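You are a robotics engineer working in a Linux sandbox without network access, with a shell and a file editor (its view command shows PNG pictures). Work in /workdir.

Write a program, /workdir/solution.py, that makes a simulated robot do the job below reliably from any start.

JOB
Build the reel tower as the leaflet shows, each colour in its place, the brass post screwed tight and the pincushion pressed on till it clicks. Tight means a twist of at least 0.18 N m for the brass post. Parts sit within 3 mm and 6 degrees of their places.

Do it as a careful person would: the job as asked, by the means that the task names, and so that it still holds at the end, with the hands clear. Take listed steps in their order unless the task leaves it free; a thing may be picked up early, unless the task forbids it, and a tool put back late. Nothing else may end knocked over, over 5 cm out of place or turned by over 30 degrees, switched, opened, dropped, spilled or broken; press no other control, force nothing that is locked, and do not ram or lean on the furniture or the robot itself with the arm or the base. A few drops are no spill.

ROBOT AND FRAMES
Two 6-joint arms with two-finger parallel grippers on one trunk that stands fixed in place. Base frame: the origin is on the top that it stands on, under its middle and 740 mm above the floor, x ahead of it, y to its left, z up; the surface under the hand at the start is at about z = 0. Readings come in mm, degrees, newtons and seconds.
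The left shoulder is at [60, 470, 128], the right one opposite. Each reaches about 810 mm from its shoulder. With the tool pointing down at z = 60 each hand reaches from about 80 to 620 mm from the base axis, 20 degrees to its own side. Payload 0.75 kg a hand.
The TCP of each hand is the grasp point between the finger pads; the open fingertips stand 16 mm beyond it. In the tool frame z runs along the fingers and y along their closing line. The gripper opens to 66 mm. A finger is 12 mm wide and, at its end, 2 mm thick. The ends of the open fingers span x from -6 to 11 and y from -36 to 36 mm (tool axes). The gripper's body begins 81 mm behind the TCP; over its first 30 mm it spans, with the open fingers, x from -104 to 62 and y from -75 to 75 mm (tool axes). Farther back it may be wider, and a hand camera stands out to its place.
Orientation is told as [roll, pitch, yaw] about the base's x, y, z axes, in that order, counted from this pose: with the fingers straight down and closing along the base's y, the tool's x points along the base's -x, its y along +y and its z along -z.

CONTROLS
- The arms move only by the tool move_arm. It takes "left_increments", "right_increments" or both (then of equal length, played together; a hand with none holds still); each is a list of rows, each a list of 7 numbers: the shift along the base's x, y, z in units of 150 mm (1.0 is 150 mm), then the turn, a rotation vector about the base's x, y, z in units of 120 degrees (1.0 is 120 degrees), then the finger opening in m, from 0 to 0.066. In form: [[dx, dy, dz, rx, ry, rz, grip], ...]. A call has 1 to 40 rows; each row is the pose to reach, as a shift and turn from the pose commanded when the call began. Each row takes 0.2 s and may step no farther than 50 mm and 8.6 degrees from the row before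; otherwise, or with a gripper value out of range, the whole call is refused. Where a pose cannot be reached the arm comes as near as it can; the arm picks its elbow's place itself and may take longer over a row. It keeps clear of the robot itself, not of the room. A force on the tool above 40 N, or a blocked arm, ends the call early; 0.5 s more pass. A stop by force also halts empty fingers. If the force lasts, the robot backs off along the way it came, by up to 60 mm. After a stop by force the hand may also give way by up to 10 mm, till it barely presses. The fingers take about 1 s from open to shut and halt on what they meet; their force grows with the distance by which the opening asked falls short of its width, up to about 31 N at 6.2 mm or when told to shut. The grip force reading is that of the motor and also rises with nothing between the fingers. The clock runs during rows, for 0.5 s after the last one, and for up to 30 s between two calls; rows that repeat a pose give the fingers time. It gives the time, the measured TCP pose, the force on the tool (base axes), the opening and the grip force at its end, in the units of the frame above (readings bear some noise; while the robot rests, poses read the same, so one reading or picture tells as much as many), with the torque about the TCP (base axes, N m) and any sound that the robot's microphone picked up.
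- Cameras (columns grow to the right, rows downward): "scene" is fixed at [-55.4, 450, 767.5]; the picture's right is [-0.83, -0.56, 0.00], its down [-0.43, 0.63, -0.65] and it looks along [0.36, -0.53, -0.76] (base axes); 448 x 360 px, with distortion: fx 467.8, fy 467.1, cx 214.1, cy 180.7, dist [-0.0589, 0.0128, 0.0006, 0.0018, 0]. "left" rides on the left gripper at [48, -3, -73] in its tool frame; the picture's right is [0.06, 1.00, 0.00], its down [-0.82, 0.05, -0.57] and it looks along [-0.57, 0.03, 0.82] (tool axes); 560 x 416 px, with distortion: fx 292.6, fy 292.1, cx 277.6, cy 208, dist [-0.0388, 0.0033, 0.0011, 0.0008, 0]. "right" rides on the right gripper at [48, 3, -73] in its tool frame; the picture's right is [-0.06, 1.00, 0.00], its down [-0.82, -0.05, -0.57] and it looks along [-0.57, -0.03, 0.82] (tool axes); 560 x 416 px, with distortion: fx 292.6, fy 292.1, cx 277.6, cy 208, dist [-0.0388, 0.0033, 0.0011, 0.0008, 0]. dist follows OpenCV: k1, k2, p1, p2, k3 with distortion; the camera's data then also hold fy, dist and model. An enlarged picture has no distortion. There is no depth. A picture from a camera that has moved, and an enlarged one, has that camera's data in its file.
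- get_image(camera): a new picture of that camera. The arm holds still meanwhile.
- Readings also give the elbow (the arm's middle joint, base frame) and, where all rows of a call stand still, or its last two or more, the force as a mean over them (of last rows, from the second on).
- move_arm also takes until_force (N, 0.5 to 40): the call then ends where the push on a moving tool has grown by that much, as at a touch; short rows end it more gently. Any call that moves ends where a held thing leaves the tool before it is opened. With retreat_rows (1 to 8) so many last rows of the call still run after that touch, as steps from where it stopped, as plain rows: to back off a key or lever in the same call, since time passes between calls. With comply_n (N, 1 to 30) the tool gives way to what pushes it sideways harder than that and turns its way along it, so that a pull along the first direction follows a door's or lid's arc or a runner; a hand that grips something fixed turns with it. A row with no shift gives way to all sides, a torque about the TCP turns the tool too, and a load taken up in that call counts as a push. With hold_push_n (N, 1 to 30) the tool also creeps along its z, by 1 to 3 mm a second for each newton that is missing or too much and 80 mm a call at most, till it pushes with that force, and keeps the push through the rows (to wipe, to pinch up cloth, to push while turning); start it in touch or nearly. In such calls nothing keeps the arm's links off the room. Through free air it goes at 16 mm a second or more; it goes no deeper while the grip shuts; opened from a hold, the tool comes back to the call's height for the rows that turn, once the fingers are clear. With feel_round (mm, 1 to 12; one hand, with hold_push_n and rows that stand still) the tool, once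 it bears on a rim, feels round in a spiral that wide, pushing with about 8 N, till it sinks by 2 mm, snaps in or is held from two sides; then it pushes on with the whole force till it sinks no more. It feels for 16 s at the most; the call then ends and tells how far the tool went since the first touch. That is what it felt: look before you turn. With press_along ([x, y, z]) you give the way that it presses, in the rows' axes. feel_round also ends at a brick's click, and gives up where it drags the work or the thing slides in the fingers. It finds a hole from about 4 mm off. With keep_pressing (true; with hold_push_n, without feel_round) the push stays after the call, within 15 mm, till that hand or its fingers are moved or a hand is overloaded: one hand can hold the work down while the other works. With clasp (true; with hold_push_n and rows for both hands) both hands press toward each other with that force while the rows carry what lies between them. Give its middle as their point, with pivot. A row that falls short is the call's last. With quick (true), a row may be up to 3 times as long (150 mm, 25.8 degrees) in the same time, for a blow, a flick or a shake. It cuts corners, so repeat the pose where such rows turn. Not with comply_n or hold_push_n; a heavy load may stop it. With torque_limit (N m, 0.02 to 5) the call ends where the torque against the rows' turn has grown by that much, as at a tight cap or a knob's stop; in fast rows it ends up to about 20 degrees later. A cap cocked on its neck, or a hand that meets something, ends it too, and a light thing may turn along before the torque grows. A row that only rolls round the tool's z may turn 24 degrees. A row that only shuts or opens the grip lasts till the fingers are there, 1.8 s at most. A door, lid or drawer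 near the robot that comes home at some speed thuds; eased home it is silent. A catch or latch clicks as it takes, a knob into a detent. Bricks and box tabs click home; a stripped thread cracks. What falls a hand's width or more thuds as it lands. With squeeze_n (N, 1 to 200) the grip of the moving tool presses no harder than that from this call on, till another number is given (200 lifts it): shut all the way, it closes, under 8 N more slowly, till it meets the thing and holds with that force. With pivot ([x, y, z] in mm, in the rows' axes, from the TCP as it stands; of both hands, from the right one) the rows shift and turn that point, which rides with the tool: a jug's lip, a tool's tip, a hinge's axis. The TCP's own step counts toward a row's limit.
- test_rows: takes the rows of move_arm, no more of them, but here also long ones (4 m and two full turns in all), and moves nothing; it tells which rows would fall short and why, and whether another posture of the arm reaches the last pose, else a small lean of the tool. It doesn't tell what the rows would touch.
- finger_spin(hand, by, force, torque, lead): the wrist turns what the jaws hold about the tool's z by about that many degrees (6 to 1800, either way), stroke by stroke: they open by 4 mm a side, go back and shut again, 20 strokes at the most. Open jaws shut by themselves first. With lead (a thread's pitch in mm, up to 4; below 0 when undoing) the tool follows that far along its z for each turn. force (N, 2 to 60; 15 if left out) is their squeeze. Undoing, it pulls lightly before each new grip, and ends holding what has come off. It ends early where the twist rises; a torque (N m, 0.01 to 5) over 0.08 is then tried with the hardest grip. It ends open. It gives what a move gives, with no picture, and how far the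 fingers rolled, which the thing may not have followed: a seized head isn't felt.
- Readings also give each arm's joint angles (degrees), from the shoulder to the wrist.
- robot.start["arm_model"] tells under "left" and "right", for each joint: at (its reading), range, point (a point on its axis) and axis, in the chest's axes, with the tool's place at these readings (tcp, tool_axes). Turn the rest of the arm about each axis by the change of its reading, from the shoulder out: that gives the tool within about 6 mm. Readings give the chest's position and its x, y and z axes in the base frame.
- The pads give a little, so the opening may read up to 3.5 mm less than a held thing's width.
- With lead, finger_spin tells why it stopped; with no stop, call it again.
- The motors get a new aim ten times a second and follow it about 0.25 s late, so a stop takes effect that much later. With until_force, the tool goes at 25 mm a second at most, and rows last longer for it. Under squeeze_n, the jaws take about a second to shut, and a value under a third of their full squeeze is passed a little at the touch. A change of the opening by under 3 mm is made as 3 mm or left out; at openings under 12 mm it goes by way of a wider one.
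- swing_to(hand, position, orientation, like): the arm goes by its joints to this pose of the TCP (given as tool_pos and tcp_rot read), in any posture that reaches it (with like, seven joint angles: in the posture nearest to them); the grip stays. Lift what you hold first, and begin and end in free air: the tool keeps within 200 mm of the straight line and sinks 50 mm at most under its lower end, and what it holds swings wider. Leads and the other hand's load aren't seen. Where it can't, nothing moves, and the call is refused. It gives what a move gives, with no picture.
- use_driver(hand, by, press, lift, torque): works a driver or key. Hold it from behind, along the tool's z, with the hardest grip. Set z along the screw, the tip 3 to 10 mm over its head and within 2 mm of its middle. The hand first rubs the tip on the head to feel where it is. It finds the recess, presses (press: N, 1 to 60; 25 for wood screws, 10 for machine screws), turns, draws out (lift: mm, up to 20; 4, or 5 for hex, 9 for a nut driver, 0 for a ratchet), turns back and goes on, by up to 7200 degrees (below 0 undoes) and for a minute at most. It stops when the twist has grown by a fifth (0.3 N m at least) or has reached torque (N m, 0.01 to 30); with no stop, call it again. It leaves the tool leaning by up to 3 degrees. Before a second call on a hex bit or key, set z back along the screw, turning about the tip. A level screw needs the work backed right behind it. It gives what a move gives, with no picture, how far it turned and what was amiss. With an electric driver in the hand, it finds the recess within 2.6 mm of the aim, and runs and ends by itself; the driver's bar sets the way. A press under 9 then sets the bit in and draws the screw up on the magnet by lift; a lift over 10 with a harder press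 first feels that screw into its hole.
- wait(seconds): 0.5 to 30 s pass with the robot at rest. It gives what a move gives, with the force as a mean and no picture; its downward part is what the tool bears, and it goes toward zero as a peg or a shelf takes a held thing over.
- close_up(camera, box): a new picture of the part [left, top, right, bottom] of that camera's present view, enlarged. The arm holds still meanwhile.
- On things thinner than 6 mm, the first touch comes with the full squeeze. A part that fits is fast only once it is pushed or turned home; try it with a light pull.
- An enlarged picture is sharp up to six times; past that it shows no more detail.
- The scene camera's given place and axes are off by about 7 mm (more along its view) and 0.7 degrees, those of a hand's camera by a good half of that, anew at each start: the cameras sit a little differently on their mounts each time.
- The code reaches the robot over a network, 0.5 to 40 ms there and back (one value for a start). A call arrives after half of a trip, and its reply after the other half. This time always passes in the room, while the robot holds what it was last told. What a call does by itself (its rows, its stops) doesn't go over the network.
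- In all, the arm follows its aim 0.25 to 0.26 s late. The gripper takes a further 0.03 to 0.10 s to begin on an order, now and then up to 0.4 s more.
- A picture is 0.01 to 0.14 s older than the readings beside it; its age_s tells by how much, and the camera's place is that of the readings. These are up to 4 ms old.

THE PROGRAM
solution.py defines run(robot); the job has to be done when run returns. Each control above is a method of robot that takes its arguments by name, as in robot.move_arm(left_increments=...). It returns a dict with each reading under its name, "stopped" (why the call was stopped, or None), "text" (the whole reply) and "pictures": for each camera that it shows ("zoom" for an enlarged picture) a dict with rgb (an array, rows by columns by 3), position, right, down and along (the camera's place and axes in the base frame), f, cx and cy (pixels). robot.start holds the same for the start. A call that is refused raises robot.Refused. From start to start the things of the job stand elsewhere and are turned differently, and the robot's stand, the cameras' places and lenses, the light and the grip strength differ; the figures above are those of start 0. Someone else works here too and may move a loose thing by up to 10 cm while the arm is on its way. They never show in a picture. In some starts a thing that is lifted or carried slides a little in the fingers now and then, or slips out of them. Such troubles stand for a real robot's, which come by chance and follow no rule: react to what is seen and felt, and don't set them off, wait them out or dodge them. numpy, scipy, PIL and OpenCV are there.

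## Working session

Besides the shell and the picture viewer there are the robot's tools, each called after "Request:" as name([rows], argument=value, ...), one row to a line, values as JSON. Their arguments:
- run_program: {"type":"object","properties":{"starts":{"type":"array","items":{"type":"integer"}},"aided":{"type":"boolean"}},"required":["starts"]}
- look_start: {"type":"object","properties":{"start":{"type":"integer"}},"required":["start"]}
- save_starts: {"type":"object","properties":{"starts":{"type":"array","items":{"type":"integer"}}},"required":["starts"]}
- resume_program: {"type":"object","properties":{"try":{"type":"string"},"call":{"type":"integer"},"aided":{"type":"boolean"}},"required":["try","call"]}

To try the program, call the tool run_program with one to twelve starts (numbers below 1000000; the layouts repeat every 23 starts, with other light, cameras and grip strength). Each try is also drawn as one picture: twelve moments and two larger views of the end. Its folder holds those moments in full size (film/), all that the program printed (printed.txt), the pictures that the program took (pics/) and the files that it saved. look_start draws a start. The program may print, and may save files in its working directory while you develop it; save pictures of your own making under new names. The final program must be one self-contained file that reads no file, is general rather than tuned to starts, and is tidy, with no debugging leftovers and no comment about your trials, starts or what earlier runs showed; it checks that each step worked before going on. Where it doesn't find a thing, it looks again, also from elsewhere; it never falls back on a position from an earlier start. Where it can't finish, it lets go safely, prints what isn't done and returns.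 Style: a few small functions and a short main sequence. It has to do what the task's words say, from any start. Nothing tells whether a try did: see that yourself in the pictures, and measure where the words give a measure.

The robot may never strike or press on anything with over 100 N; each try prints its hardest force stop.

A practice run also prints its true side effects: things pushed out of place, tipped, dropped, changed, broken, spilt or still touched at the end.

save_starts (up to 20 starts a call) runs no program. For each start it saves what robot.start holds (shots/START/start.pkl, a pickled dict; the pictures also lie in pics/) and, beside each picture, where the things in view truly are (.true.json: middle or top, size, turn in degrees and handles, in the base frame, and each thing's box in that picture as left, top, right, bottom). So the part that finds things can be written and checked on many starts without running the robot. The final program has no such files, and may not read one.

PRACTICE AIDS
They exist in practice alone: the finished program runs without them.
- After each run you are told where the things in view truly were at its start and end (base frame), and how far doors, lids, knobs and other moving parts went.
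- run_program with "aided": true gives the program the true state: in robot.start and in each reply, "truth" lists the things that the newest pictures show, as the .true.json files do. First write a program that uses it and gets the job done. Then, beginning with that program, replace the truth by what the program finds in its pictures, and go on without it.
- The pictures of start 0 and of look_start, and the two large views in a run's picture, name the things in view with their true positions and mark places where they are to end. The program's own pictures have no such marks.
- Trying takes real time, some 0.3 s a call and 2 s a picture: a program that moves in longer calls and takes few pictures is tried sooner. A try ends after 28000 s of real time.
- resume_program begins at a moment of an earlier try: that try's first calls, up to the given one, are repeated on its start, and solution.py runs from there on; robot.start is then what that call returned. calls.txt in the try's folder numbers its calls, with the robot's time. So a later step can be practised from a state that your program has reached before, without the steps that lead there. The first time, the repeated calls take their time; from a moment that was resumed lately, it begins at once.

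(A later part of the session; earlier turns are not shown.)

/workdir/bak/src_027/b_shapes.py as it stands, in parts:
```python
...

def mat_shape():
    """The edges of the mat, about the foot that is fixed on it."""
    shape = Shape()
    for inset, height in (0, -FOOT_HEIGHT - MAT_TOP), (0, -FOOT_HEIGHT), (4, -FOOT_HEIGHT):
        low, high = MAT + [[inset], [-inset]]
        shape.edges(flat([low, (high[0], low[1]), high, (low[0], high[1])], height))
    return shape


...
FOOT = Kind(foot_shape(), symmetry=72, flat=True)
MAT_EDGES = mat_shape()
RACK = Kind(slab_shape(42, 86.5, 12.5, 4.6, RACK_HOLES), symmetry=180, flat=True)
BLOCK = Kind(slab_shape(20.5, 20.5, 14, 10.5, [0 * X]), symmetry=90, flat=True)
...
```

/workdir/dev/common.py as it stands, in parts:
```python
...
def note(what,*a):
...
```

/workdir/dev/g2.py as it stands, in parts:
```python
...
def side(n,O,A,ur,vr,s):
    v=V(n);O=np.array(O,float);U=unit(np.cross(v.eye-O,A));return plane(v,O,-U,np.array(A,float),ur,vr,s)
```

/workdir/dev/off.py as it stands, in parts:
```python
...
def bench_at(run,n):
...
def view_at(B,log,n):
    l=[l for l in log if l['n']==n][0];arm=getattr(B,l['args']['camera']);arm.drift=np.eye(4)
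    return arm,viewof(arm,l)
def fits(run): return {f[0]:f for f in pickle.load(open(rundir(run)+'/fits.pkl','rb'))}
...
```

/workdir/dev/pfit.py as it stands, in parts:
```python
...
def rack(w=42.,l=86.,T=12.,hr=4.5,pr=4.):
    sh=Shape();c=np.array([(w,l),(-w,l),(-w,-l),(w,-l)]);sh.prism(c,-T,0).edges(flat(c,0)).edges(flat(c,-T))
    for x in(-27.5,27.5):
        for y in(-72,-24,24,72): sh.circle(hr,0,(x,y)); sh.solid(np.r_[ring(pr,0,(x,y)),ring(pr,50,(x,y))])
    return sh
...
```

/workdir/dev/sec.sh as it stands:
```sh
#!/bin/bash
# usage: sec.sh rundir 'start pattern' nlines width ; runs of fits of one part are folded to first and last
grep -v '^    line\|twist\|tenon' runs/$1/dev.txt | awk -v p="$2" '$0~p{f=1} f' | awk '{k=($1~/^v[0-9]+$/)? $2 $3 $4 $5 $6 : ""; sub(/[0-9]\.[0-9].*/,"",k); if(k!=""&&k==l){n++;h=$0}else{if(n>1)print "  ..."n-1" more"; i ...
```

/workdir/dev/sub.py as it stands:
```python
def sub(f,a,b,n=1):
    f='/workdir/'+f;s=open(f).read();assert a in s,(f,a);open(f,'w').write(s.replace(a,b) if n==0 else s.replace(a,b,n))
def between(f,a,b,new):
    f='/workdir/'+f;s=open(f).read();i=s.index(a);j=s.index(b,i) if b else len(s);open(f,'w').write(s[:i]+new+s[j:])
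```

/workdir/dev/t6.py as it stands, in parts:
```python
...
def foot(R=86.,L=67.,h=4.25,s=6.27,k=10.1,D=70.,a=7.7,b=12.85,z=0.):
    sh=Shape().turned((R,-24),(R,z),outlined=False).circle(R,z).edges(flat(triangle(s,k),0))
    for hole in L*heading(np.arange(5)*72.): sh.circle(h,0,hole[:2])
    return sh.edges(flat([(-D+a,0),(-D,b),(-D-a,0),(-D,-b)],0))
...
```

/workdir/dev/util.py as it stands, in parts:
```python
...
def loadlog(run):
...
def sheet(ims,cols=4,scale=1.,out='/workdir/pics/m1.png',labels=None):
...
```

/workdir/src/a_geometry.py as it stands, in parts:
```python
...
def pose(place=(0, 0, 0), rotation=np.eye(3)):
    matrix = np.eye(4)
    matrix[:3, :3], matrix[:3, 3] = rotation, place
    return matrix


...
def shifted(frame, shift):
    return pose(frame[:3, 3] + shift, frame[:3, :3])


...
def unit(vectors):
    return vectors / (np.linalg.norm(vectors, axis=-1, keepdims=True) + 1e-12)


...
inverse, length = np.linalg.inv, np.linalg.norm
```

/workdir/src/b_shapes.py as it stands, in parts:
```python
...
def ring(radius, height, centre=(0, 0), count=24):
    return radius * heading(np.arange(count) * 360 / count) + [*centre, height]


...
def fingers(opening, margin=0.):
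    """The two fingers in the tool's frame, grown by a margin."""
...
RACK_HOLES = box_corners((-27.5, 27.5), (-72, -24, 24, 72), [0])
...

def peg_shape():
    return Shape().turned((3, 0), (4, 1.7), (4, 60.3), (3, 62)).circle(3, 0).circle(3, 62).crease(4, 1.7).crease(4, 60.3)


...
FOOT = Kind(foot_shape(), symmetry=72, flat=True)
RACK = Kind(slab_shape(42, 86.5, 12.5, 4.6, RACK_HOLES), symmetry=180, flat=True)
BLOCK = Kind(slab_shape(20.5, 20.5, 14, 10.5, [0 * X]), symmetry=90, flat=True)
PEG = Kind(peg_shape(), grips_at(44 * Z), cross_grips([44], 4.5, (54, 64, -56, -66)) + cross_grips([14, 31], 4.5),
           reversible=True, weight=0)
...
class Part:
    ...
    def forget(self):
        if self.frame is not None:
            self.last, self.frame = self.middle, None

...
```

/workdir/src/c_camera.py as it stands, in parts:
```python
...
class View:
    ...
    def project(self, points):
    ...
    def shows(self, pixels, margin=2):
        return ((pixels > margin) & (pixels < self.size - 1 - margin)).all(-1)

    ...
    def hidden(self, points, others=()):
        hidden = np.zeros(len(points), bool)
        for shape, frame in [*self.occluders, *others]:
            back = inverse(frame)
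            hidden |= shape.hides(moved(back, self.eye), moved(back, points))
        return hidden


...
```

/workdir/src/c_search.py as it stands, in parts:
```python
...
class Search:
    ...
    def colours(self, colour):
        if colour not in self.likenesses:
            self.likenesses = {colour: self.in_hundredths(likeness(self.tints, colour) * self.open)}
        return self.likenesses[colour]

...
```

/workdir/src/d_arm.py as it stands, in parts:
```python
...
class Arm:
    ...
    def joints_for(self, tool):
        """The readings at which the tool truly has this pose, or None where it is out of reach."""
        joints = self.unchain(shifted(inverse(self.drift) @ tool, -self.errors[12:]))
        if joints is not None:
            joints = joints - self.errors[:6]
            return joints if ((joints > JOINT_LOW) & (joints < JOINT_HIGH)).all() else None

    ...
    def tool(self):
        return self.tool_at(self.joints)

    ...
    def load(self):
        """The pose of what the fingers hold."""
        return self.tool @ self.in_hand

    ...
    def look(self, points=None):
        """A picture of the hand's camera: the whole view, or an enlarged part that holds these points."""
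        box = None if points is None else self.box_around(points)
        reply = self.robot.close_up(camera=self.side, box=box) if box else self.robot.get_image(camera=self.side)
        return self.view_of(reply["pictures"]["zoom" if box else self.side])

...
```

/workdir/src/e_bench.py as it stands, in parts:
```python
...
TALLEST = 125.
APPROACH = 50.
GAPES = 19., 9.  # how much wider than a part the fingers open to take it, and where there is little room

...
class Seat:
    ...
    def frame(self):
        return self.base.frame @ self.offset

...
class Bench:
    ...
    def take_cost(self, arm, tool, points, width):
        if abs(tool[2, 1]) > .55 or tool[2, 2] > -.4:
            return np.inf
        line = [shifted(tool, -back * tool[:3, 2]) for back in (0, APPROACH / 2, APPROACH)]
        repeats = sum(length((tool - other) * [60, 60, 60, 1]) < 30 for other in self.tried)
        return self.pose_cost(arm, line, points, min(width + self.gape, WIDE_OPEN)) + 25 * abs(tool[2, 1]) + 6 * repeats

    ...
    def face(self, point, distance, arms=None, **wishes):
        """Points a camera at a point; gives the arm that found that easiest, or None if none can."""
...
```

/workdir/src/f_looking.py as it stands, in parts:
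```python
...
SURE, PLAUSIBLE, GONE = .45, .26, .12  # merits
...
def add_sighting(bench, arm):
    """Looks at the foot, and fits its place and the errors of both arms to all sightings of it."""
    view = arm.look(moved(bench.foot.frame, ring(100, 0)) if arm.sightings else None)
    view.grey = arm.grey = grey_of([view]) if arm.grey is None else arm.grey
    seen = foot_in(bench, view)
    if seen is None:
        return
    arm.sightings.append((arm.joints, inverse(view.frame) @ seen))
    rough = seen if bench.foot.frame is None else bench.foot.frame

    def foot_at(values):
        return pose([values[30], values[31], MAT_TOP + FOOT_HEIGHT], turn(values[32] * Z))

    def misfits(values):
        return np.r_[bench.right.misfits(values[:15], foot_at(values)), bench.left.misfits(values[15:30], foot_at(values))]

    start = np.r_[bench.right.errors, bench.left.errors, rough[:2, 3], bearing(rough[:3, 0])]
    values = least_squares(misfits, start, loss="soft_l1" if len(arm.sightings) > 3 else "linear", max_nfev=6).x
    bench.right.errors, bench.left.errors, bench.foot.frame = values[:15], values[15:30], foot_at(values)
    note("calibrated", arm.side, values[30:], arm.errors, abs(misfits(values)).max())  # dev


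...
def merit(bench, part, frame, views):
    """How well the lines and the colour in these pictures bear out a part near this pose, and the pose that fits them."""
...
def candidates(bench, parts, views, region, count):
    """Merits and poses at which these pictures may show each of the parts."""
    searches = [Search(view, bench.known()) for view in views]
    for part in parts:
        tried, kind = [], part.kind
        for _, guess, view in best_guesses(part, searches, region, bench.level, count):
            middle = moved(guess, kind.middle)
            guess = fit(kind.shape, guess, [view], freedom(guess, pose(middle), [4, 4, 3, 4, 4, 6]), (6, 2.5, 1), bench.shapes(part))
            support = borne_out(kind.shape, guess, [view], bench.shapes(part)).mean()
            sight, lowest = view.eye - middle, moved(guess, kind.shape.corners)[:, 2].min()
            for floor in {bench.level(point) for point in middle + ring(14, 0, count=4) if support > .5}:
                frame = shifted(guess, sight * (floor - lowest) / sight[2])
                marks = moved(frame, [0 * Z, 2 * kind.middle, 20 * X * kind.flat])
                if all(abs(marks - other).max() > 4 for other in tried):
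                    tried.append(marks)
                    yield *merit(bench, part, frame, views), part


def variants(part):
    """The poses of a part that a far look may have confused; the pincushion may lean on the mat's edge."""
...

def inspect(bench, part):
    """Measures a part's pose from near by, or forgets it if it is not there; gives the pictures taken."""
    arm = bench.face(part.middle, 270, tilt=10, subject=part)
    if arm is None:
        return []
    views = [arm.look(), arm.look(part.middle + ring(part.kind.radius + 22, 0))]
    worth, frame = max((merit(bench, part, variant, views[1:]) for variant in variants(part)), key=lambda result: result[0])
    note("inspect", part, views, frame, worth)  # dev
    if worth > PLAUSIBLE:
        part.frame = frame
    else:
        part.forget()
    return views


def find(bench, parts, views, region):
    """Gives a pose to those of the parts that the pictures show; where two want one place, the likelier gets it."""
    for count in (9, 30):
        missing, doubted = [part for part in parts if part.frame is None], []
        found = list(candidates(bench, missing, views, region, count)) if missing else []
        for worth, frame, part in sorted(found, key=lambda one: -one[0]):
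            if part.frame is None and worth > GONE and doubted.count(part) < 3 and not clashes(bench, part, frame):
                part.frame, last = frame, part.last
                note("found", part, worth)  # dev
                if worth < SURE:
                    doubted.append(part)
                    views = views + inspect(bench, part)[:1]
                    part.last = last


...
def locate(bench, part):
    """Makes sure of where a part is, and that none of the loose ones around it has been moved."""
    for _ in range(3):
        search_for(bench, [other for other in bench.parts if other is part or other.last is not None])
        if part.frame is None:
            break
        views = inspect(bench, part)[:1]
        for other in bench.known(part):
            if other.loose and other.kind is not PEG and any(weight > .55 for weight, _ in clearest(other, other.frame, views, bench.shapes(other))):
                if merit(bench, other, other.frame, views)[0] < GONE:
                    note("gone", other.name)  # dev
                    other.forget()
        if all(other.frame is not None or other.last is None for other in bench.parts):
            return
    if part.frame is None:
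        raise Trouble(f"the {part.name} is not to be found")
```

```bash
cd /workdir; dev/sec.sh 027_start21 '== column try 0' 24 170; grep -n "found column" runs/027_start21/dev.txt; dev/sec.sh 027_start25 '== brass post try 0' 24 170;  grep -n "found brass" runs/027_start25/dev.txt
```

```text
== column try 0 # 344 t 464.0 cpu 88
 v108,v109 inspect column 0.46 [1.9 1.6 105.6 -179.7 -0.1 -0.2]
 plan column inf
 plan column inf
TROUBLE no hand can get at the column
== column try 1 # 347 t 466.2 cpu 95
 found column 0.41 [474. -6. 69.] [-0.01 -0.01 1. ]
 v110,v111 inspect column 0.49 [1.1 1. -0.8 -0.1 0.5 0.1]
 v112,v113 inspect column 0.47 [0. -0.1 -0.4 0 0. -0.1]
 plan column 3.4 right 24 [48. 42. 54. 5. 60. -16.] [56. 2. 113. 1. 40. -8.] at [475. -5. 67.] [0 0 1.]
 v114 column 0.83 [0.4 1. -0.5 -0.1 0.2 -0.3]
 gripped # 362 F [2.2 2.5 0.4] w 26.0 30.8 
 v115 foot 0.99 [0.4 1.2 -1.2 0 0. 0. ]
 v116 column 0.72 [-0.4 0 0.3 -0.4 -0.3 0.6]
 push 0 sunk 6.0 off [-0.7 -1.6 -6. ] # 372 F [-1.1 -2.3 -0.2] w 26.0 31.2 
 home 0 left -0.8 # 373 F [2.5 2.8 -0.7] w 26.0 31.3 
 v117 column 0.72 [0.6 1.2 0.1 0.8 -0.4 0.2]
 v118 column 0.78 [0.6 0.2 -0.9 0. 0.1 -0.7]
== tier try 0 # 379 t 515.1 cpu 112
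 v119,v120 inspect tier 0.85 [5.1 -1.5 1.2 -2.2 0 -0.4]
 plan tier 11.9 left 24 [25. 22. 102. 29. 49. -82.] [69. 36. 58. -4. 63. 7.] at [440. 177. 17.] [0. 0 1.]
 v121 tier 1.00 [-4.9 -2.4 -4.8 0.1 -0.2 -0.4]
 gripped # 387 F [-1.4 1.5 9.0] w 29.4 31.5 
 v122 foot 1.00 [1.6 0.3 -0.8 0. 0 0. ]
35:   found column 0.45 [473.  -7.  64.] [0. 0. 1.]
210:   found column 0.41 [474.  -6.  69.] [-0.01 -0.01  1.  ]
== brass post try 0 # 993 t 1408.5 cpu 232
 v246,v247 inspect brass post 0.63 [-0.3 -2.3 1.5 -0.1 -0.2 0.9]
 plan brass post 28.0 right -56 [27. 42. 68. 22. 91. -136.] [85. 12. 132. -42. 81. -28.] at [422. -184. 21.] [0.93 -0.35 0.07]
 v248 brass post 0.05 [0.2 1.8 -0.1 -0.1 -0.2 0.1]
TROUBLE the brass post is not where it was
== brass post try 1 # 1001 t 1423.6 cpu 234
 found brass post 0.48 [434. -265. 18.] [-0.98 -0.2 0.06]
 v249,v250 inspect brass post 0.55 [-0.3 1. -0.5 -0.3 1.4 -0.1]
 plan brass post 29.5 right 54 [35. 9. 128. -41. 19. -119.] [9. 5. 141. 51. 74. -147.] at [434. -264. 18.] [-0.98 -0.2 0.08]
 v251 brass post 0.79 [-1.8 -0.4 0.1 0 0.2 0.3]
 gripped # 1017 F [-3.9 -0.5 0.4] w 25.0 33.2 
 v252 brass post 0.82 [-0.1 -0.6 -0.7 0.3 -0.1 -0.2]
 home 2 left -0.4 # 1024 F [-1.0 -5.4 14.9] w 25.0 32.5 
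== brass post try 2 # 1027 t 1461.5 cpu 240
 v253,v254 inspect brass post 0.56 [5.5 -1.5 -3.3 0 0.1 0. ]
 plan brass post 0.1 right 0 [47. -11. 138. 1. 54. -1.] [55. 13. 84. 1. 83. -2.] at [224. -291. 36.] [0. 0. 1.]
 v255 brass post 0.86 [-0.8 0.1 0.8 0. 0 0 ]
 gripped # 1036 F [0.0 1.2 5.0] w 25.0 33.2 
 v256 tier 0.84 [0.4 2.1 -1.4 -0.1 -0.5 0 ]
 v257 brass post 0.82 [-0.2 -0.1 0.8 -0.8 -0.9 0 ]
 v258 column 0.79 [-0.1 0 0.1 0.1 -0.1 0 ]
 push 0 sunk 8.1 off [0.1 -0.3 -8.1] # 1043 F [-2.9 -4.9 -2.4] w 25.0 33.1 
 home 0 left -1.7 # 1044 F [4.2 5.9 0.1] w 25.0 32.8 
 v259 brass post 0.90 [0 -0.1 0 -0.1 0.1 0. ]
25:   found brass post 0.49 [ 422. -183.   20.] [ 0.93 -0.36  0.07]
428:   found brass post 0.48 [ 434. -265.   18.] [-0.98 -0.2   0.06]
```

```bash
cd /workdir; python3 - <<'E'
import sys;sys.path.insert(0,'dev')
from sub import *
f='src/b_shapes.py';old=open('bak/src_027/b_shapes.py').read()
sub(f,'def peg_shape',old[old.index('def mat_shape'):old.index('def peg_shape')]+'def peg_shape')
sub(f,'RACK = Kind','MAT_EDGES = mat_shape()\nRACK = Kind')
E
diff -r bak/src_027 src; cat src/c_search.py; dev/sec.sh 027_start45 'TROUBLE the right hand cannot' 3 170; grep -n -B12 "TROUBLE the right hand cannot" runs/027_start45/dev.txt | cut -c1-200
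```

```text
diff -r bak/src_027/b_shapes.py src/b_shapes.py
131,132c131,132
< FOOT_HOLES, TIER_HOLES = 66.3 * heading(np.arange(5) * 72.), 37 * heading(np.arange(3) * 120.)
< MAT, MAT_TOP, FOOT_HEIGHT = np.array([[-125, -390], [205, 390]]), 9., 26.
---
> FOOT_HOLES, TIER_HOLES = 67 * heading(np.arange(5) * 72.), 37 * heading(np.arange(3) * 120.)
> MAT, MAT_TOP, FOOT_HEIGHT = np.array([[-125, -390], [205, 390]]), 9., 24.
138c138
<     shape = Shape().turned((85.05, -FOOT_HEIGHT), (85.05, 0), outlined=False).circle(85.05, 0).edges(flat(SOCKET, 0))
---
>     shape = Shape().turned((86, -FOOT_HEIGHT), (86, 0), outlined=False).circle(86, 0).edges(flat(SOCKET, 0))
140,141c140,141
<         shape.circle(4.2, 0, hole[:2])
<     return shape.edges(flat([(-61.65, 0), (-69.25, 12.7), (-76.85, 0), (-69.25, -12.7)], 0))
---
>         shape.circle(4.15, 0, hole[:2])
>     return shape.edges(flat([(-62.3, 0), (-70, 12.85), (-77.7, 0), (-70, -12.85)], 0))
diff -r bak/src_027/e_bench.py src/e_bench.py
6c6
< LEAFLET = np.array([(229 + .506 * height, across, height - 35) for height in range(0, 270, 12) for across in range(-300, 301, 12)])
---
> LEAFLET = np.array([(229 + .506 * height, across, height - 33) for height in range(0, 270, 12) for across in range(-300, 301, 12)])
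diff -r bak/src_027/f_looking.py src/f_looking.py
14c14
<         pixels = view.project(moved(frame, -69 * heading(np.arange(5) * 72.)))
---
>         pixels = view.project(moved(frame, -70 * heading(np.arange(5) * 72.)))


# ------------------------------------------------------------------ searching

# Logarithms of red over green, blue over green and brightness, each against the grey of the mat
TINTS = {"wood": (.18, -.34, .38), "walnut": (.29, -.27, -.2), "brass": (.21, -.75, .06), "velvet": (.7, .01, -.13),
         "red": (.8, -.07, -.1), "orange": (.51, -.65, .14), "yellow": (.16, -.76, .26), "green": (-.17, -.42, -.04),
         "blue": (-.16, .28, -.08), "purple": (.27, .37, 0), "pink": (.46, .11, .32), "white": (.03, -.07, .48)}


def grey_of(views):
    """The colour in which a camera shows the mat: that of the bluest among the middling pixels."""
    colours = np.vstack([view.rgb[:view.size[1] // 2:4, ::4].reshape(-1, 3) for view in views])
    colours = colours[(colours.mean(1) > 45) & (colours.mean(1) < 190)]
    blueness = colours[:, 2] / colours[:, 0]
    return np.median(colours[blueness >= np.percentile(blueness, 70)], 0)


def tint_of(colours, grey):
    logs = np.log(colours.clip(0) / grey + .08)
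    return np.stack([logs[..., 0] - logs[..., 1], logs[..., 2] - logs[..., 1], np.log(np.exp(logs).mean(-1))], -1)


def likeness(tints, colour):
    """How like a colour these tints are; its strength varies more than its hue."""
    red, blue, _ = tint = TINTS[colour]
    gaps = (tints - np.float32(tint)) @ np.float32(turn(bearing(tint) * Z) / [.08 + .17 * np.hypot(red, blue), .08, .4])
    return np.exp(-.5 * (gaps ** 2).sum(-1))


def facing_points(view, shape, frame):
    """Points on those faces of a shape that are turned toward the camera."""
    eye = moved(inverse(frame), view.eye)
    every = len(shape.skin) // 250 + 1
    skin, normals = shape.skin[::every], shape.normals[::every]
    facing = (unit(eye - skin) * normals).sum(1) > .4
    return moved(frame, skin[facing & (shape.distance(skin + .5 * normals) > 0)])


@functools.cache
def resting_poses(kind, uneven):
    """The poses in which such a part can rest at z = 0, with its middle over the origin; it may lean at a step."""
    step = np.degrees(6 / kind.radius)
    turns = [turn(angle * Z) for angle in (np.arange(0, kind.symmetry, step) if kind.flat else [0])]
    if not kind.flat:
        tilts = [90] + [73, 107] * bool(uneven and kind.radius < 40) if kind.lying_grips else [20] * bool(uneven)
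        turns += [turn(angle * Z) @ turn(tilt * Y) for angle in np.arange(0, 180 if kind.reversible else 360, step) for tilt in tilts]
    return [pose(-(rotation @ kind.middle) * [1, 1, 0] - (kind.shape.corners @ rotation[2]).min() * Z, rotation)
            for rotation in turns]


class Search:
    """Looks through one picture for parts, by the edges and colours that the known parts do not explain."""

    BINS, BORDER = 8, 64

    def __init__(self, view, known):
        self.view, smooth = view, cv2.GaussianBlur(view.rgb, (0, 0), .9)
        self.tints, self.likenesses = tint_of(smooth, view.grey).astype(np.float16), {}
        across, down = (cv2.Sobel(smooth, -1, *way, scale=1 / 8) / (smooth + 25) for way in ((1, 0), (0, 1)))
        squares = (across ** 2).sum(2), (down ** 2).sum(2)
        angle = .5 * np.arctan2(2 * (across * down).sum(2), squares[0] - squares[1])
        self.open, explained = np.ones(angle.shape, np.uint8), np.zeros((self.BINS, *angle.shape), np.uint8)
        for shape, frame in view.occluders:
            self.cover(shape, frame)
        strength = sum(squares) / (sum(squares) + .03 ** 2) * cv2.erode(self.open, np.ones((5, 5)))
        for part in known:
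            self.mark(explained, part.kind.shape, part.frame)
            if part.kind is FOOT:
                self.mark(explained, MAT_EDGES, part.frame)
            elif not part.kind.flat:
                self.cover(part.kind.shape, part.frame)
        # For each direction of an edge: how well each pixel bears one out
        edges = np.array([strength * np.cos(angle - np.float32(k * np.pi / self.BINS)) ** 6
                          * (1 - .7 * cv2.dilate(explained[k], np.ones((7, 7)))) for k in range(self.BINS)], np.float32)
        spread = np.array([cv2.dilate(one, np.ones((3, 3))) for one in edges])
        self.answers = self.in_hundredths(spread - .4 * np.roll(spread, self.BINS // 2, 0))
        self.edginess = cv2.resize(edges.max(0) ** 3, None, fx=.25, fy=.25, interpolation=cv2.INTER_AREA)

    def in_hundredths(self, maps):
        return np.pad((100 * maps).round().astype(np.int8), [(0, 0)] * (maps.ndim - 2) + 2 * [(self.BORDER, self.BORDER)])

    def cover(self, shape, frame):
        for corners in shape.pieces:
            points = moved(frame, corners)
            if ((points - self.view.eye) @ self.view.frame[:3, 2]).max() > 5:
                cv2.fillConvexPoly(self.open, cv2.convexHull(self.view.project(points).round().astype(np.int32)), 0)

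    def lines(self, shape, frame, most):
        """Pixels on the visible lines of a shape, and the directions of the edges there."""
        eye = moved(inverse(frame), self.view.eye)
        points, tangents = (rows[::len(rows) // most + 1] for rows in shape.lines_from(eye))
        seen = ~shape.hides(eye, points)
        pixels = self.view.project(moved(frame, points[seen]))
        along = self.view.project(moved(frame, points[seen] + tangents[seen])) - pixels
        return pixels, (np.arctan2(along[:, 0], -along[:, 1]) * self.BINS / np.pi).round().astype(int) % self.BINS

    def mark(self, explained, shape, frame):
        pixels, bins = self.lines(shape, frame, 9999)
        shown = self.view.shows(pixels)
        columns, rows = pixels[shown].round().astype(int).T
        explained[(bins[shown] + [[-1], [0], [1]]) % self.BINS, rows, columns] = 1

    def colours(self, colour):
        if colour not in self.likenesses:
            self.likenesses = {colour: self.in_hundredths(likeness(self.tints, colour) * self.open)}
        return self.likenesses[colour]

    def seeds(self, part, region):
        """Promise and pixel of the spots that have the part's colour and some edges, and are seen from above."""
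        size = part.kind.radius * self.view.scale(self.view.hit(self.view.middle * [1, .5], 20)) / 4
        colours = self.colours(part.colour)[self.BORDER:-self.BORDER, self.BORDER:-self.BORDER] / 100
        colours = cv2.resize(colours, None, fx=.25, fy=.25, interpolation=cv2.INTER_AREA)
        heat = cv2.GaussianBlur(colours, (0, 0), size / 4) * cv2.GaussianBlur(self.edginess * cv2.dilate(colours, None), (0, 0), size / 2.5)
        pixels = np.indices(heat.shape)[::-1].reshape(2, -1).T * 4 + 1.5
        places = self.view.hit(pixels, 20)
        heat = heat.ravel() * np.interp(unit(self.view.eye - places)[:, 2], [.45, .7], [0, 1])
        heat *= region(places) | region(self.view.hit(pixels, MAT_TOP + part.kind.middle[2]))
        while heat.max() > .002:
            seed = pixels[heat.argmax()]
            yield heat.max(), seed
            heat[length(pixels - seed, axis=1) < 3.4 * size] = 0

    def slide(self, part, frame):
        """Slides a part's picture about; gives the best score and the pose that goes with it."""
        view, shape = self.view, part.kind.shape
        (pixels, bins), middle = self.lines(shape, frame, 260), moved(frame, part.kind.middle)
        reach = int(min((.6 * part.kind.radius + 3) * view.scale(middle), self.BORDER - 2))
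        steps = np.arange(-reach, reach + 1, 2)

        def means(maps, spots):
            spots = spots.round().astype(int).clip(reach - self.BORDER, view.size + self.BORDER - reach - 1) + self.BORDER
            return sum((image[row - reach:row + reach + 1:2, column - reach:column + reach + 1:2]
                        for image, (column, row) in zip(maps, spots)), np.int16(0)) / (100 * max(len(spots), 1))

        inside = view.project(facing_points(view, shape, frame))
        scores = means([self.answers[k] for k in bins], pixels) * (.25 + means(itertools.repeat(self.colours(part.colour)), inside))
        shift = steps[list(np.unravel_index(scores.argmax(), scores.shape))[::-1]]
        return scores.max(), shifted(frame, view.hit(view.project(middle) + shift, middle[2]) - middle)

    def guesses(self, part, seed, level):
        """Scores and rough poses of a part about a pixel; `level` gives the height that it would rest on."""
        ray = [self.view.hit(seed, height) for height in range(150, -1, -5)]
        place = next(point for point in ray if point[2] < level(point) + 10 + part.kind.middle[2] / 2)
        floor, around = level(place), {level(point) for point in place + ring(part.kind.radius, 0, count=6)}
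        frames = [shifted(rest, [*self.view.hit(seed, floor + moved(rest, part.kind.middle)[2])[:2], floor])
                  for rest in resting_poses(part.kind, len(around) > 1)]
        return sorted((self.slide(part, frame) for frame in frames), key=lambda guess: -guess[0])[:2]


def best_guesses(part, searches, region, level, count):
    """Score, rough pose and picture of the best guesses at a part, from so many of the likeliest spots."""
    seeds = [(*seed, search) for search in searches for seed in itertools.islice(search.seeds(part, region), count)]
    guesses = [(*guess, search.view) for _, seed, search in sorted(seeds, key=lambda seed: -seed[0])[:count]
               for guess in search.guesses(part, seed, level)]
    return sorted(guesses, key=lambda guess: -guess[0])[:count // 3 + 3]
TROUBLE the right hand cannot reach there
 v32 peg rack 0.86 [5. 1.4 0.8 -0.1 1. 0. ]
 v33 peg blue 0.99 [-1.7 -0.6 1. -0.3 0.8 0 ]
40-   v25 foot 0.95 [ 1.   0.1 -1.3  0.   0.  -0. ]
41-   v26 peg for the green reel 0.89 [ 0.2  0.6 -1.4  0.1  0.3 -0. ]
42-    line [0.02 0.26] 3.9
43-   push 0 sunk 4.8 off [-0.  -0.2 -4.8] # 98 t 196.0 F [-0.9, -1.0, 2.1] w 6.7 32.9  
44-   home 0 left -0.8 # 99 t 196.9 F [-0.4, -0.4, 5.6] w 6.7 32.6  
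45-   v27 peg for the green reel 0.97 [ 1.6  1.4 -0.2  1.2 -1.4  0. ]
46-   v28 peg for the green reel 0.98 [ 0.3  0.4 -0.7  0.2 -0.2  0. ]
47-== peg for the blue reel try 0 # 105 t 200.9 cpu 51
48-   v29,v30 inspect peg for the blue reel 0.74 [ 4.1  2.5  1.   0.4 -0.4  0. ]
49-  plan  peg for the blue reel 6.5 right 24 [ 67.  59.  29.   4.  68. -11.] [ 59.  -4. 131.   1.  30.  -4.] at [316. 153.  41.] [-0.01 -0.01  1.  ]
50-   v31 peg for the blue reel 1.00 [ 0.9  1.9 -1.7  0.2  0.2  0. ]
51-   gripped # 117 t 213.2 F [-4.8, -11.6, 0.2] w 6.7 32.8  
52:TROUBLE the right hand cannot reach there
```

```bash
cd /workdir; cat > dev/t7.py <<'E'
import sys,glob,pickle,numpy as np
for d in sum([sorted(glob.glob(f'runs/{r}_*')) for r in sys.argv[1:]],[]):
    F=pickle.load(open(d+'/fits.pkl','rb'));yaw=lambda T:np.degrees(np.arctan2(T[1,0],T[0,0]))
    f0=[f for f in F if f[1]=='foot'][0];y0=yaw(f0[3]);o=[];last=''
    for k,f in enumerate(F):
        if f[1] in('tier','column') and f[4][2,3]>(100 if f[1]=='tier' else 15) and np.linalg.norm(f[4][:2,3]-f0[3][:2,3])<10:
            nxt=F[min(k+1,len(F)-1)][1];tag='c' if f[1]=='column' else {'peg':'p','bra':'B','pin':'C','col':'T','tie':'T'}.get(nxt[:3],'r') if nxt!='pink reel' else 'r'
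            o.append(f'{tag}{(yaw(f[4])-y0+60)%120-60:.1f}')
    print(d[5:],' '.join(o))
E
python3 dev/t7.py 027
```

```text
027_start21 c0.0 c-0.7 c-1.7 T-2.1 B-1.8 B-1.9 c-1.7 p-3.1 p-3.1 p-1.2 r-1.3 r-1.3 r-0.9
027_start23 c0.4 c0.0 c-1.0 T-1.1 B-1.1 B-1.0 c-0.8 p-1.7 p-1.5 p-0.2 r-2.2 r-1.5 r-1.6
027_start24 c-0.4 c-0.4 T0.1 c-0.4 T-0.3 B-0.2 B-0.2 c-0.0 B-0.2 c-0.1 p-3.6 p-3.1 p-3.1 r-3.3 r-2.9 r-2.1
027_start25 c0.4 c0.5 c-0.7 c-1.4 c-2.5 T-2.5 B-2.3 B-2.4 c-2.5 p-2.8 p-1.5 p-1.0 r-0.1 r0.0 r0.2
027_start28 c1.3 c0.1 c-1.0 T-0.9 B-0.6 B-0.7 c-1.0 p-1.8 p-1.7 p-2.2 p0.8 r-1.7 r-1.2 r-1.3
027_start30 c-0.8 c-0.9 T-1.7 c-0.9 T-0.8 B-0.6 B-0.5 c-0.9 p-1.4 p-1.2 p-0.1 r-0.4 r-0.3 r0.0
027_start32 c-0.3 c-0.7 T-0.5 c-0.7 T-0.9 B-0.5 B-0.4 c-0.7 p-2.9 p-2.2 p-1.6 r-1.2 r-1.1 r-1.0
027_start34 c0.1 c-0.3 T-0.8 c-0.3 T-0.3 B-0.1 B-0.1 c-0.1 p-3.0 p-4.0 p-3.9 r-0.5 r-1.4 r-1.5
027_start36 c0.4 c0.4 c-0.8 T-0.6 B-0.5 B-0.4 c-0.8 p-2.3 p-2.4 p-2.7 r-2.3 r-2.1 r-1.4
027_start37 c-0.2 c0.6 c-0.0 T0.1 B0.1 B0.0 c-0.0 p-0.9 p-1.2 p-1.3 r-1.4 r-1.1 r-0.8
027_start39 c-0.3 c0.1 c0.1 T0.2 B0.2 B0.3 c0.1 p-2.1 p-1.8 p-1.0 r-1.4 r-1.1 r-1.2
027_start45 c0.4 c1.8 c0.6 T0.6 B0.8 B0.7 c0.6 p-2.0 p-2.5 p-1.9 r-2.1 r-1.3 r-1.9
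```

```bash
cd /workdir; cat > dev/t8.py <<'E'
exec(open('/workdir/dev/off.py').read())
import glob
done={};ims=[];labs=[]
for d in sorted(glob.glob('runs/027_*'))+sorted(glob.glob('runs/023_*'))+['runs/022_start20']:
    run=d.split('/')[-1];lay=int(run.split('start')[1])%23
    if lay in done or (len(sys.argv)>1 and str(lay) not in sys.argv[1:]): continue
    B,_=bench_at(run,0);log=loadlog(run);F=B.foot.frame
    O=np.array([F[0,3]+229,F[1,3],0]);U=-Y;V=unit(np.array([.506,0,1]))
    a,b=np.meshgrid(np.arange(-260,260,1/1.4),np.arange(0,300,1/1.4)[::-1]);P=O+a[...,None]*U+b[...,None]*V
    best=np.zeros(a.shape);im=np.zeros(a.shape+(3,))
    for l in log:
        if l['name']!='get_image': continue
        arm,v=view_at(B,log,l['n']);Q=P[::8,::8].reshape(-1,3)
        ok=v.shows(v.project(Q))&((Q-v.eye)@v.frame[:3,2]>50)
        if ok.mean()<.1: continue
        ok&=~v.hidden(Q,[(fingers(arm.width,8),arm.tool)])&(v.project(Q)[:,1]<300)
        sc=ok*abs(unit(Q-v.eye)@np.cross(U,V))/length(Q-v.eye,axis=1)**2
        sc=cv2.resize(cv2.erode(sc.reshape(P[::8,::8].shape[:2]),None),a.shape[::-1],interpolation=cv2.INTER_NEAREST)*(.3+ok.mean())
        m=sc>best*1.05
        if m.any(): im[m]=v.colours(v.project(P))[m];best[m]=sc[m]
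    done[lay]=im;cv2.imwrite(f'pics/leaf{lay}.png',im.clip(0,255).astype('u1')[...,::-1])
ks=sorted(done);sheet([done[k] for k in ks],2,1,labels=ks)
E
OMP_NUM_THREADS=1 timeout 560 python3 dev/t8.py 0 1
```

```text
(no output)
```

View /workdir/pics/m1.png

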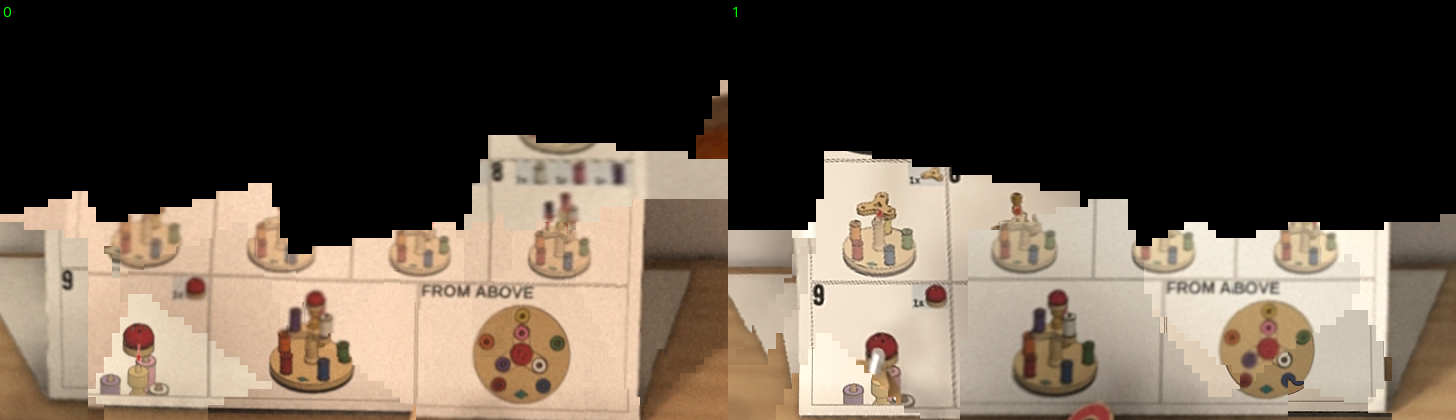

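```bash
cd /workdir; sed -i 's/np.arange(-260,260,1\/1.4),np.arange(0,300,1\/1.4)/np.arange(40,240,1\/1.4),np.arange(0,112,1\/1.4)/; s/sheet(\[done\[k\] for k in ks\],2,1/sheet([done[k] for k in ks],5,1.1/; s/(.3+ok.mean())/(.01+ok.mean()**4)/' dev/t8.py; OMP_NUM_THREADS=1 timeout 570 python3 dev/t8.py; ls -la pics/m1.png
```

```text
-rw-r--r-- 1 agent agent 1440311 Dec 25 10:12 pics/m1.png
```

View /workdir/pics/m1.png

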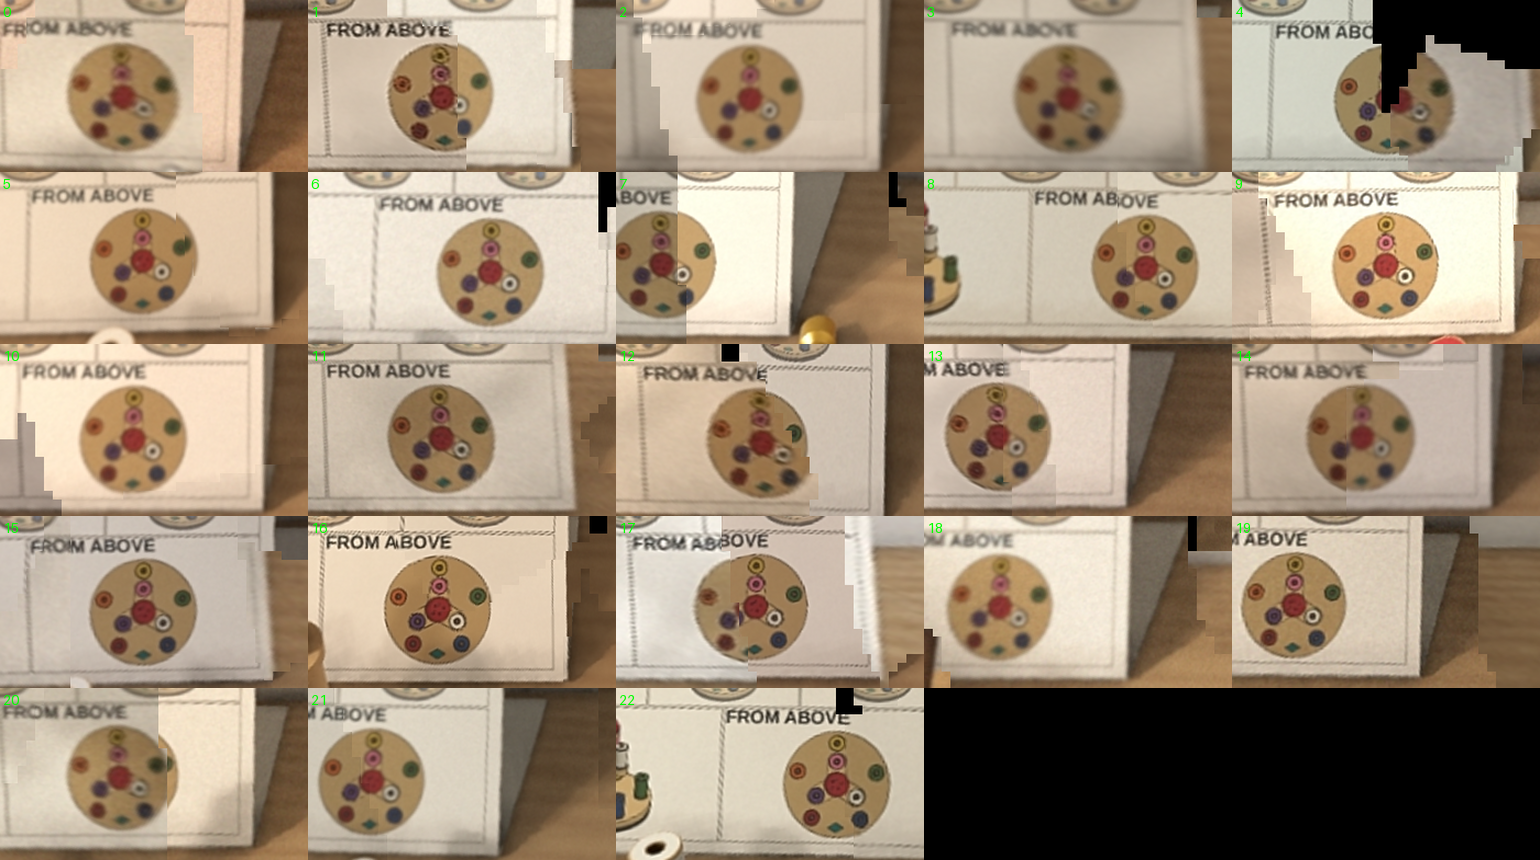

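```bash
cd /workdir; python3 - <<'E'
import sys;sys.path.insert(0,'dev')
from sub import *
f='src/f_looking.py'
between(f,'def inspect','def find','''def inspect(bench, part):
    """Measures a part's pose from near by, or forgets it if it is not there; gives the wide pictures taken.

    A part that hardly stands out from its background is looked at again from the other side.
    """
    views = []
    for swing in 0, 150:
        arm = bench.face(part.middle, 270, swing=swing, tilt=10, subject=part)
        if arm is None:
            return views
        views.append(arm.look())
        close = arm.look(part.middle + ring(part.kind.radius + 22, 0))
        worth, frame = max((merit(bench, part, variant, [close]) for variant in variants(part)), key=lambda result: result[0])
        note("inspect", part, [views[-1], close], frame, worth)  # dev
        if worth > PLAUSIBLE:
            part.frame = frame
            return views
        if worth < GONE:
            break
    part.forget()
    return views


''')
sub(f,'views = views + inspect(bench, part)[:1]','views = views + inspect(bench, part)')
sub(f,'views = inspect(bench, part)[:1]','views = inspect(bench, part)')
sub(f,'''        tried, kind = [], part.kind
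''','''        tried, kind = [], part.kind
        for hole in RACK_HOLES if kind is PEG and bench.rack.frame is not None else []:
            yield *merit(bench, part, bench.rack.frame @ pose(hole), views), part
''')
sub(f,'max_nfev=6','max_nfev=10')
f='src/e_bench.py'
sub(f,'''        line = [shifted(tool, -back * tool[:3, 2]) for back in (0, APPROACH / 2, APPROACH)]
''','''        if arm.joints_for(shifted(tool, (LIFT + 12) * Z)) is None:
            return np.inf
        line = [shifted(tool, -back * tool[:3, 2]) for back in (0, APPROACH / 2, APPROACH)]
''')
sub(f,'''        if abs(tool[2, 1]) > .55 or tool[2, 2] > -.4:
            return np.inf
        if arm.joints_for(shifted(tool, (LIFT + 12) * Z)) is None:
''','''        if abs(tool[2, 1]) > .55 or tool[2, 2] > -.4 or arm.joints_for(shifted(tool, (LIFT + 8) * Z)) is None:
''')
sub(f,'APPROACH = 50.\n','APPROACH, LIFT = 50., 28.  # how far the hand goes straight to a grip, and straight up from it\n')
sub('src/h_main.py','28 * Z','LIFT * Z')
E
./build.sh dev/common.py; sed -n 1,40p dev/t3.py; OMP_NUM_THREADS=1 timeout 500 python3 dev/t3.py 2 5 6 | cut -c1-200 | tail -40
```

```text
import sys,time; sys.path.insert(0,'dev')
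from off import *
import off
def load_bench(s):
    d=f'runs/019_start{s}';log=pickle.load(open(d+'/log.pkl','rb'));B=Bench(fake(log,d));steps=leaflet_steps(B);B.surveyed=True
    _,F,E=pickle.load(open(d+'/survey.pkl','rb'));B.right.errors,B.left.errors=E
    W=dict(pickle.load(open(d+'/found.pkl','rb')));M={'peg rack':'rack','brass post':'post','pincushion':'cushion'}
    for p in B.parts:
        p.frame=W.get(M.get(p.name,p.name.split()[0]))
        if p.frame is not None: p.frame=shifted(p.frame,2*Z)
    for peg,hole in zip([p for p in B.parts if p.kind is PEG],sorted(moved(B.rack.frame,RACK_HOLES),key=lambda h:length(h-B.foot.middle))): peg.frame=pose(hole)
    return B,steps
def desc(p): return f'{p.cost:.0f}'+('' if p.arm is None else f'{p.arm.side[0]}{round(angle_between(p.grip[:3,2],-Z)*np.sign(.01-p.grip[2,0]))}'+'E'*int(abs(p.grip[2,1])>.5))
def dry(B,seat):
    part=seat.part;line=f' {part.name[:3] if part.kind is not PEG else ""}{"_" if part.lying else ""}'
    for k in range(4):
        p=choose_plan(B,seat);line+=desc(p)
        if p.seat is None or p.seat is seat: break
        part.frame=p.goal;line+=f'@{"_"*int(part.lying)}{part.middle[:2].round().astype(int)}>'
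    part.frame=seat.frame
    return line
if __name__=='__main__':
  for s in map(int,sys.argv[1:]):
    B,steps=load_bench(s);t0=time.time();line=f'{s}:'
    for seats in steps: line+=' |'+''.join(dry(B,seat) for seat in seats)
    print(line,round(time.time()-t0),flush=True)
2: | 2r12 6l34 3r24 2l12 2l12 | gre0r0 blu2r0 yel0r0 red1r0 ora_15r54 | col0r0 | tie9l24 | bra_29r-56@[ 219 -289]>0r0 | 2r12 4r12 3l24 | whi2r12 pin4r0 pur1r0 | pin7r0 11
5: | 2r12 7l34 3r24 2l12 2l12 | gre1r0 blu_12r54 yel_26r-46 red0r0 ora4r0 | col3r24 | tie13l24 | bra_30r54@[ 371 -289]>0r0 | 2r12 4r12 3l24 | whi2r12 pin3r0 pur1r0 | pin6r0 14
6: | 2r12 6l34 3r24 2l12 2l12 | gre0r0 blu2r0 yel0r0 red1r0 ora3r0 | col_60r90@_[ 213 -291]>38r54@[364  99]>3r24 | tie12l24 | bra_43r90@_[ 423 -291]>30r54@[ 423 -321]>0r0 | 2r12 4r12 3l24 | whi2r12 pi
```

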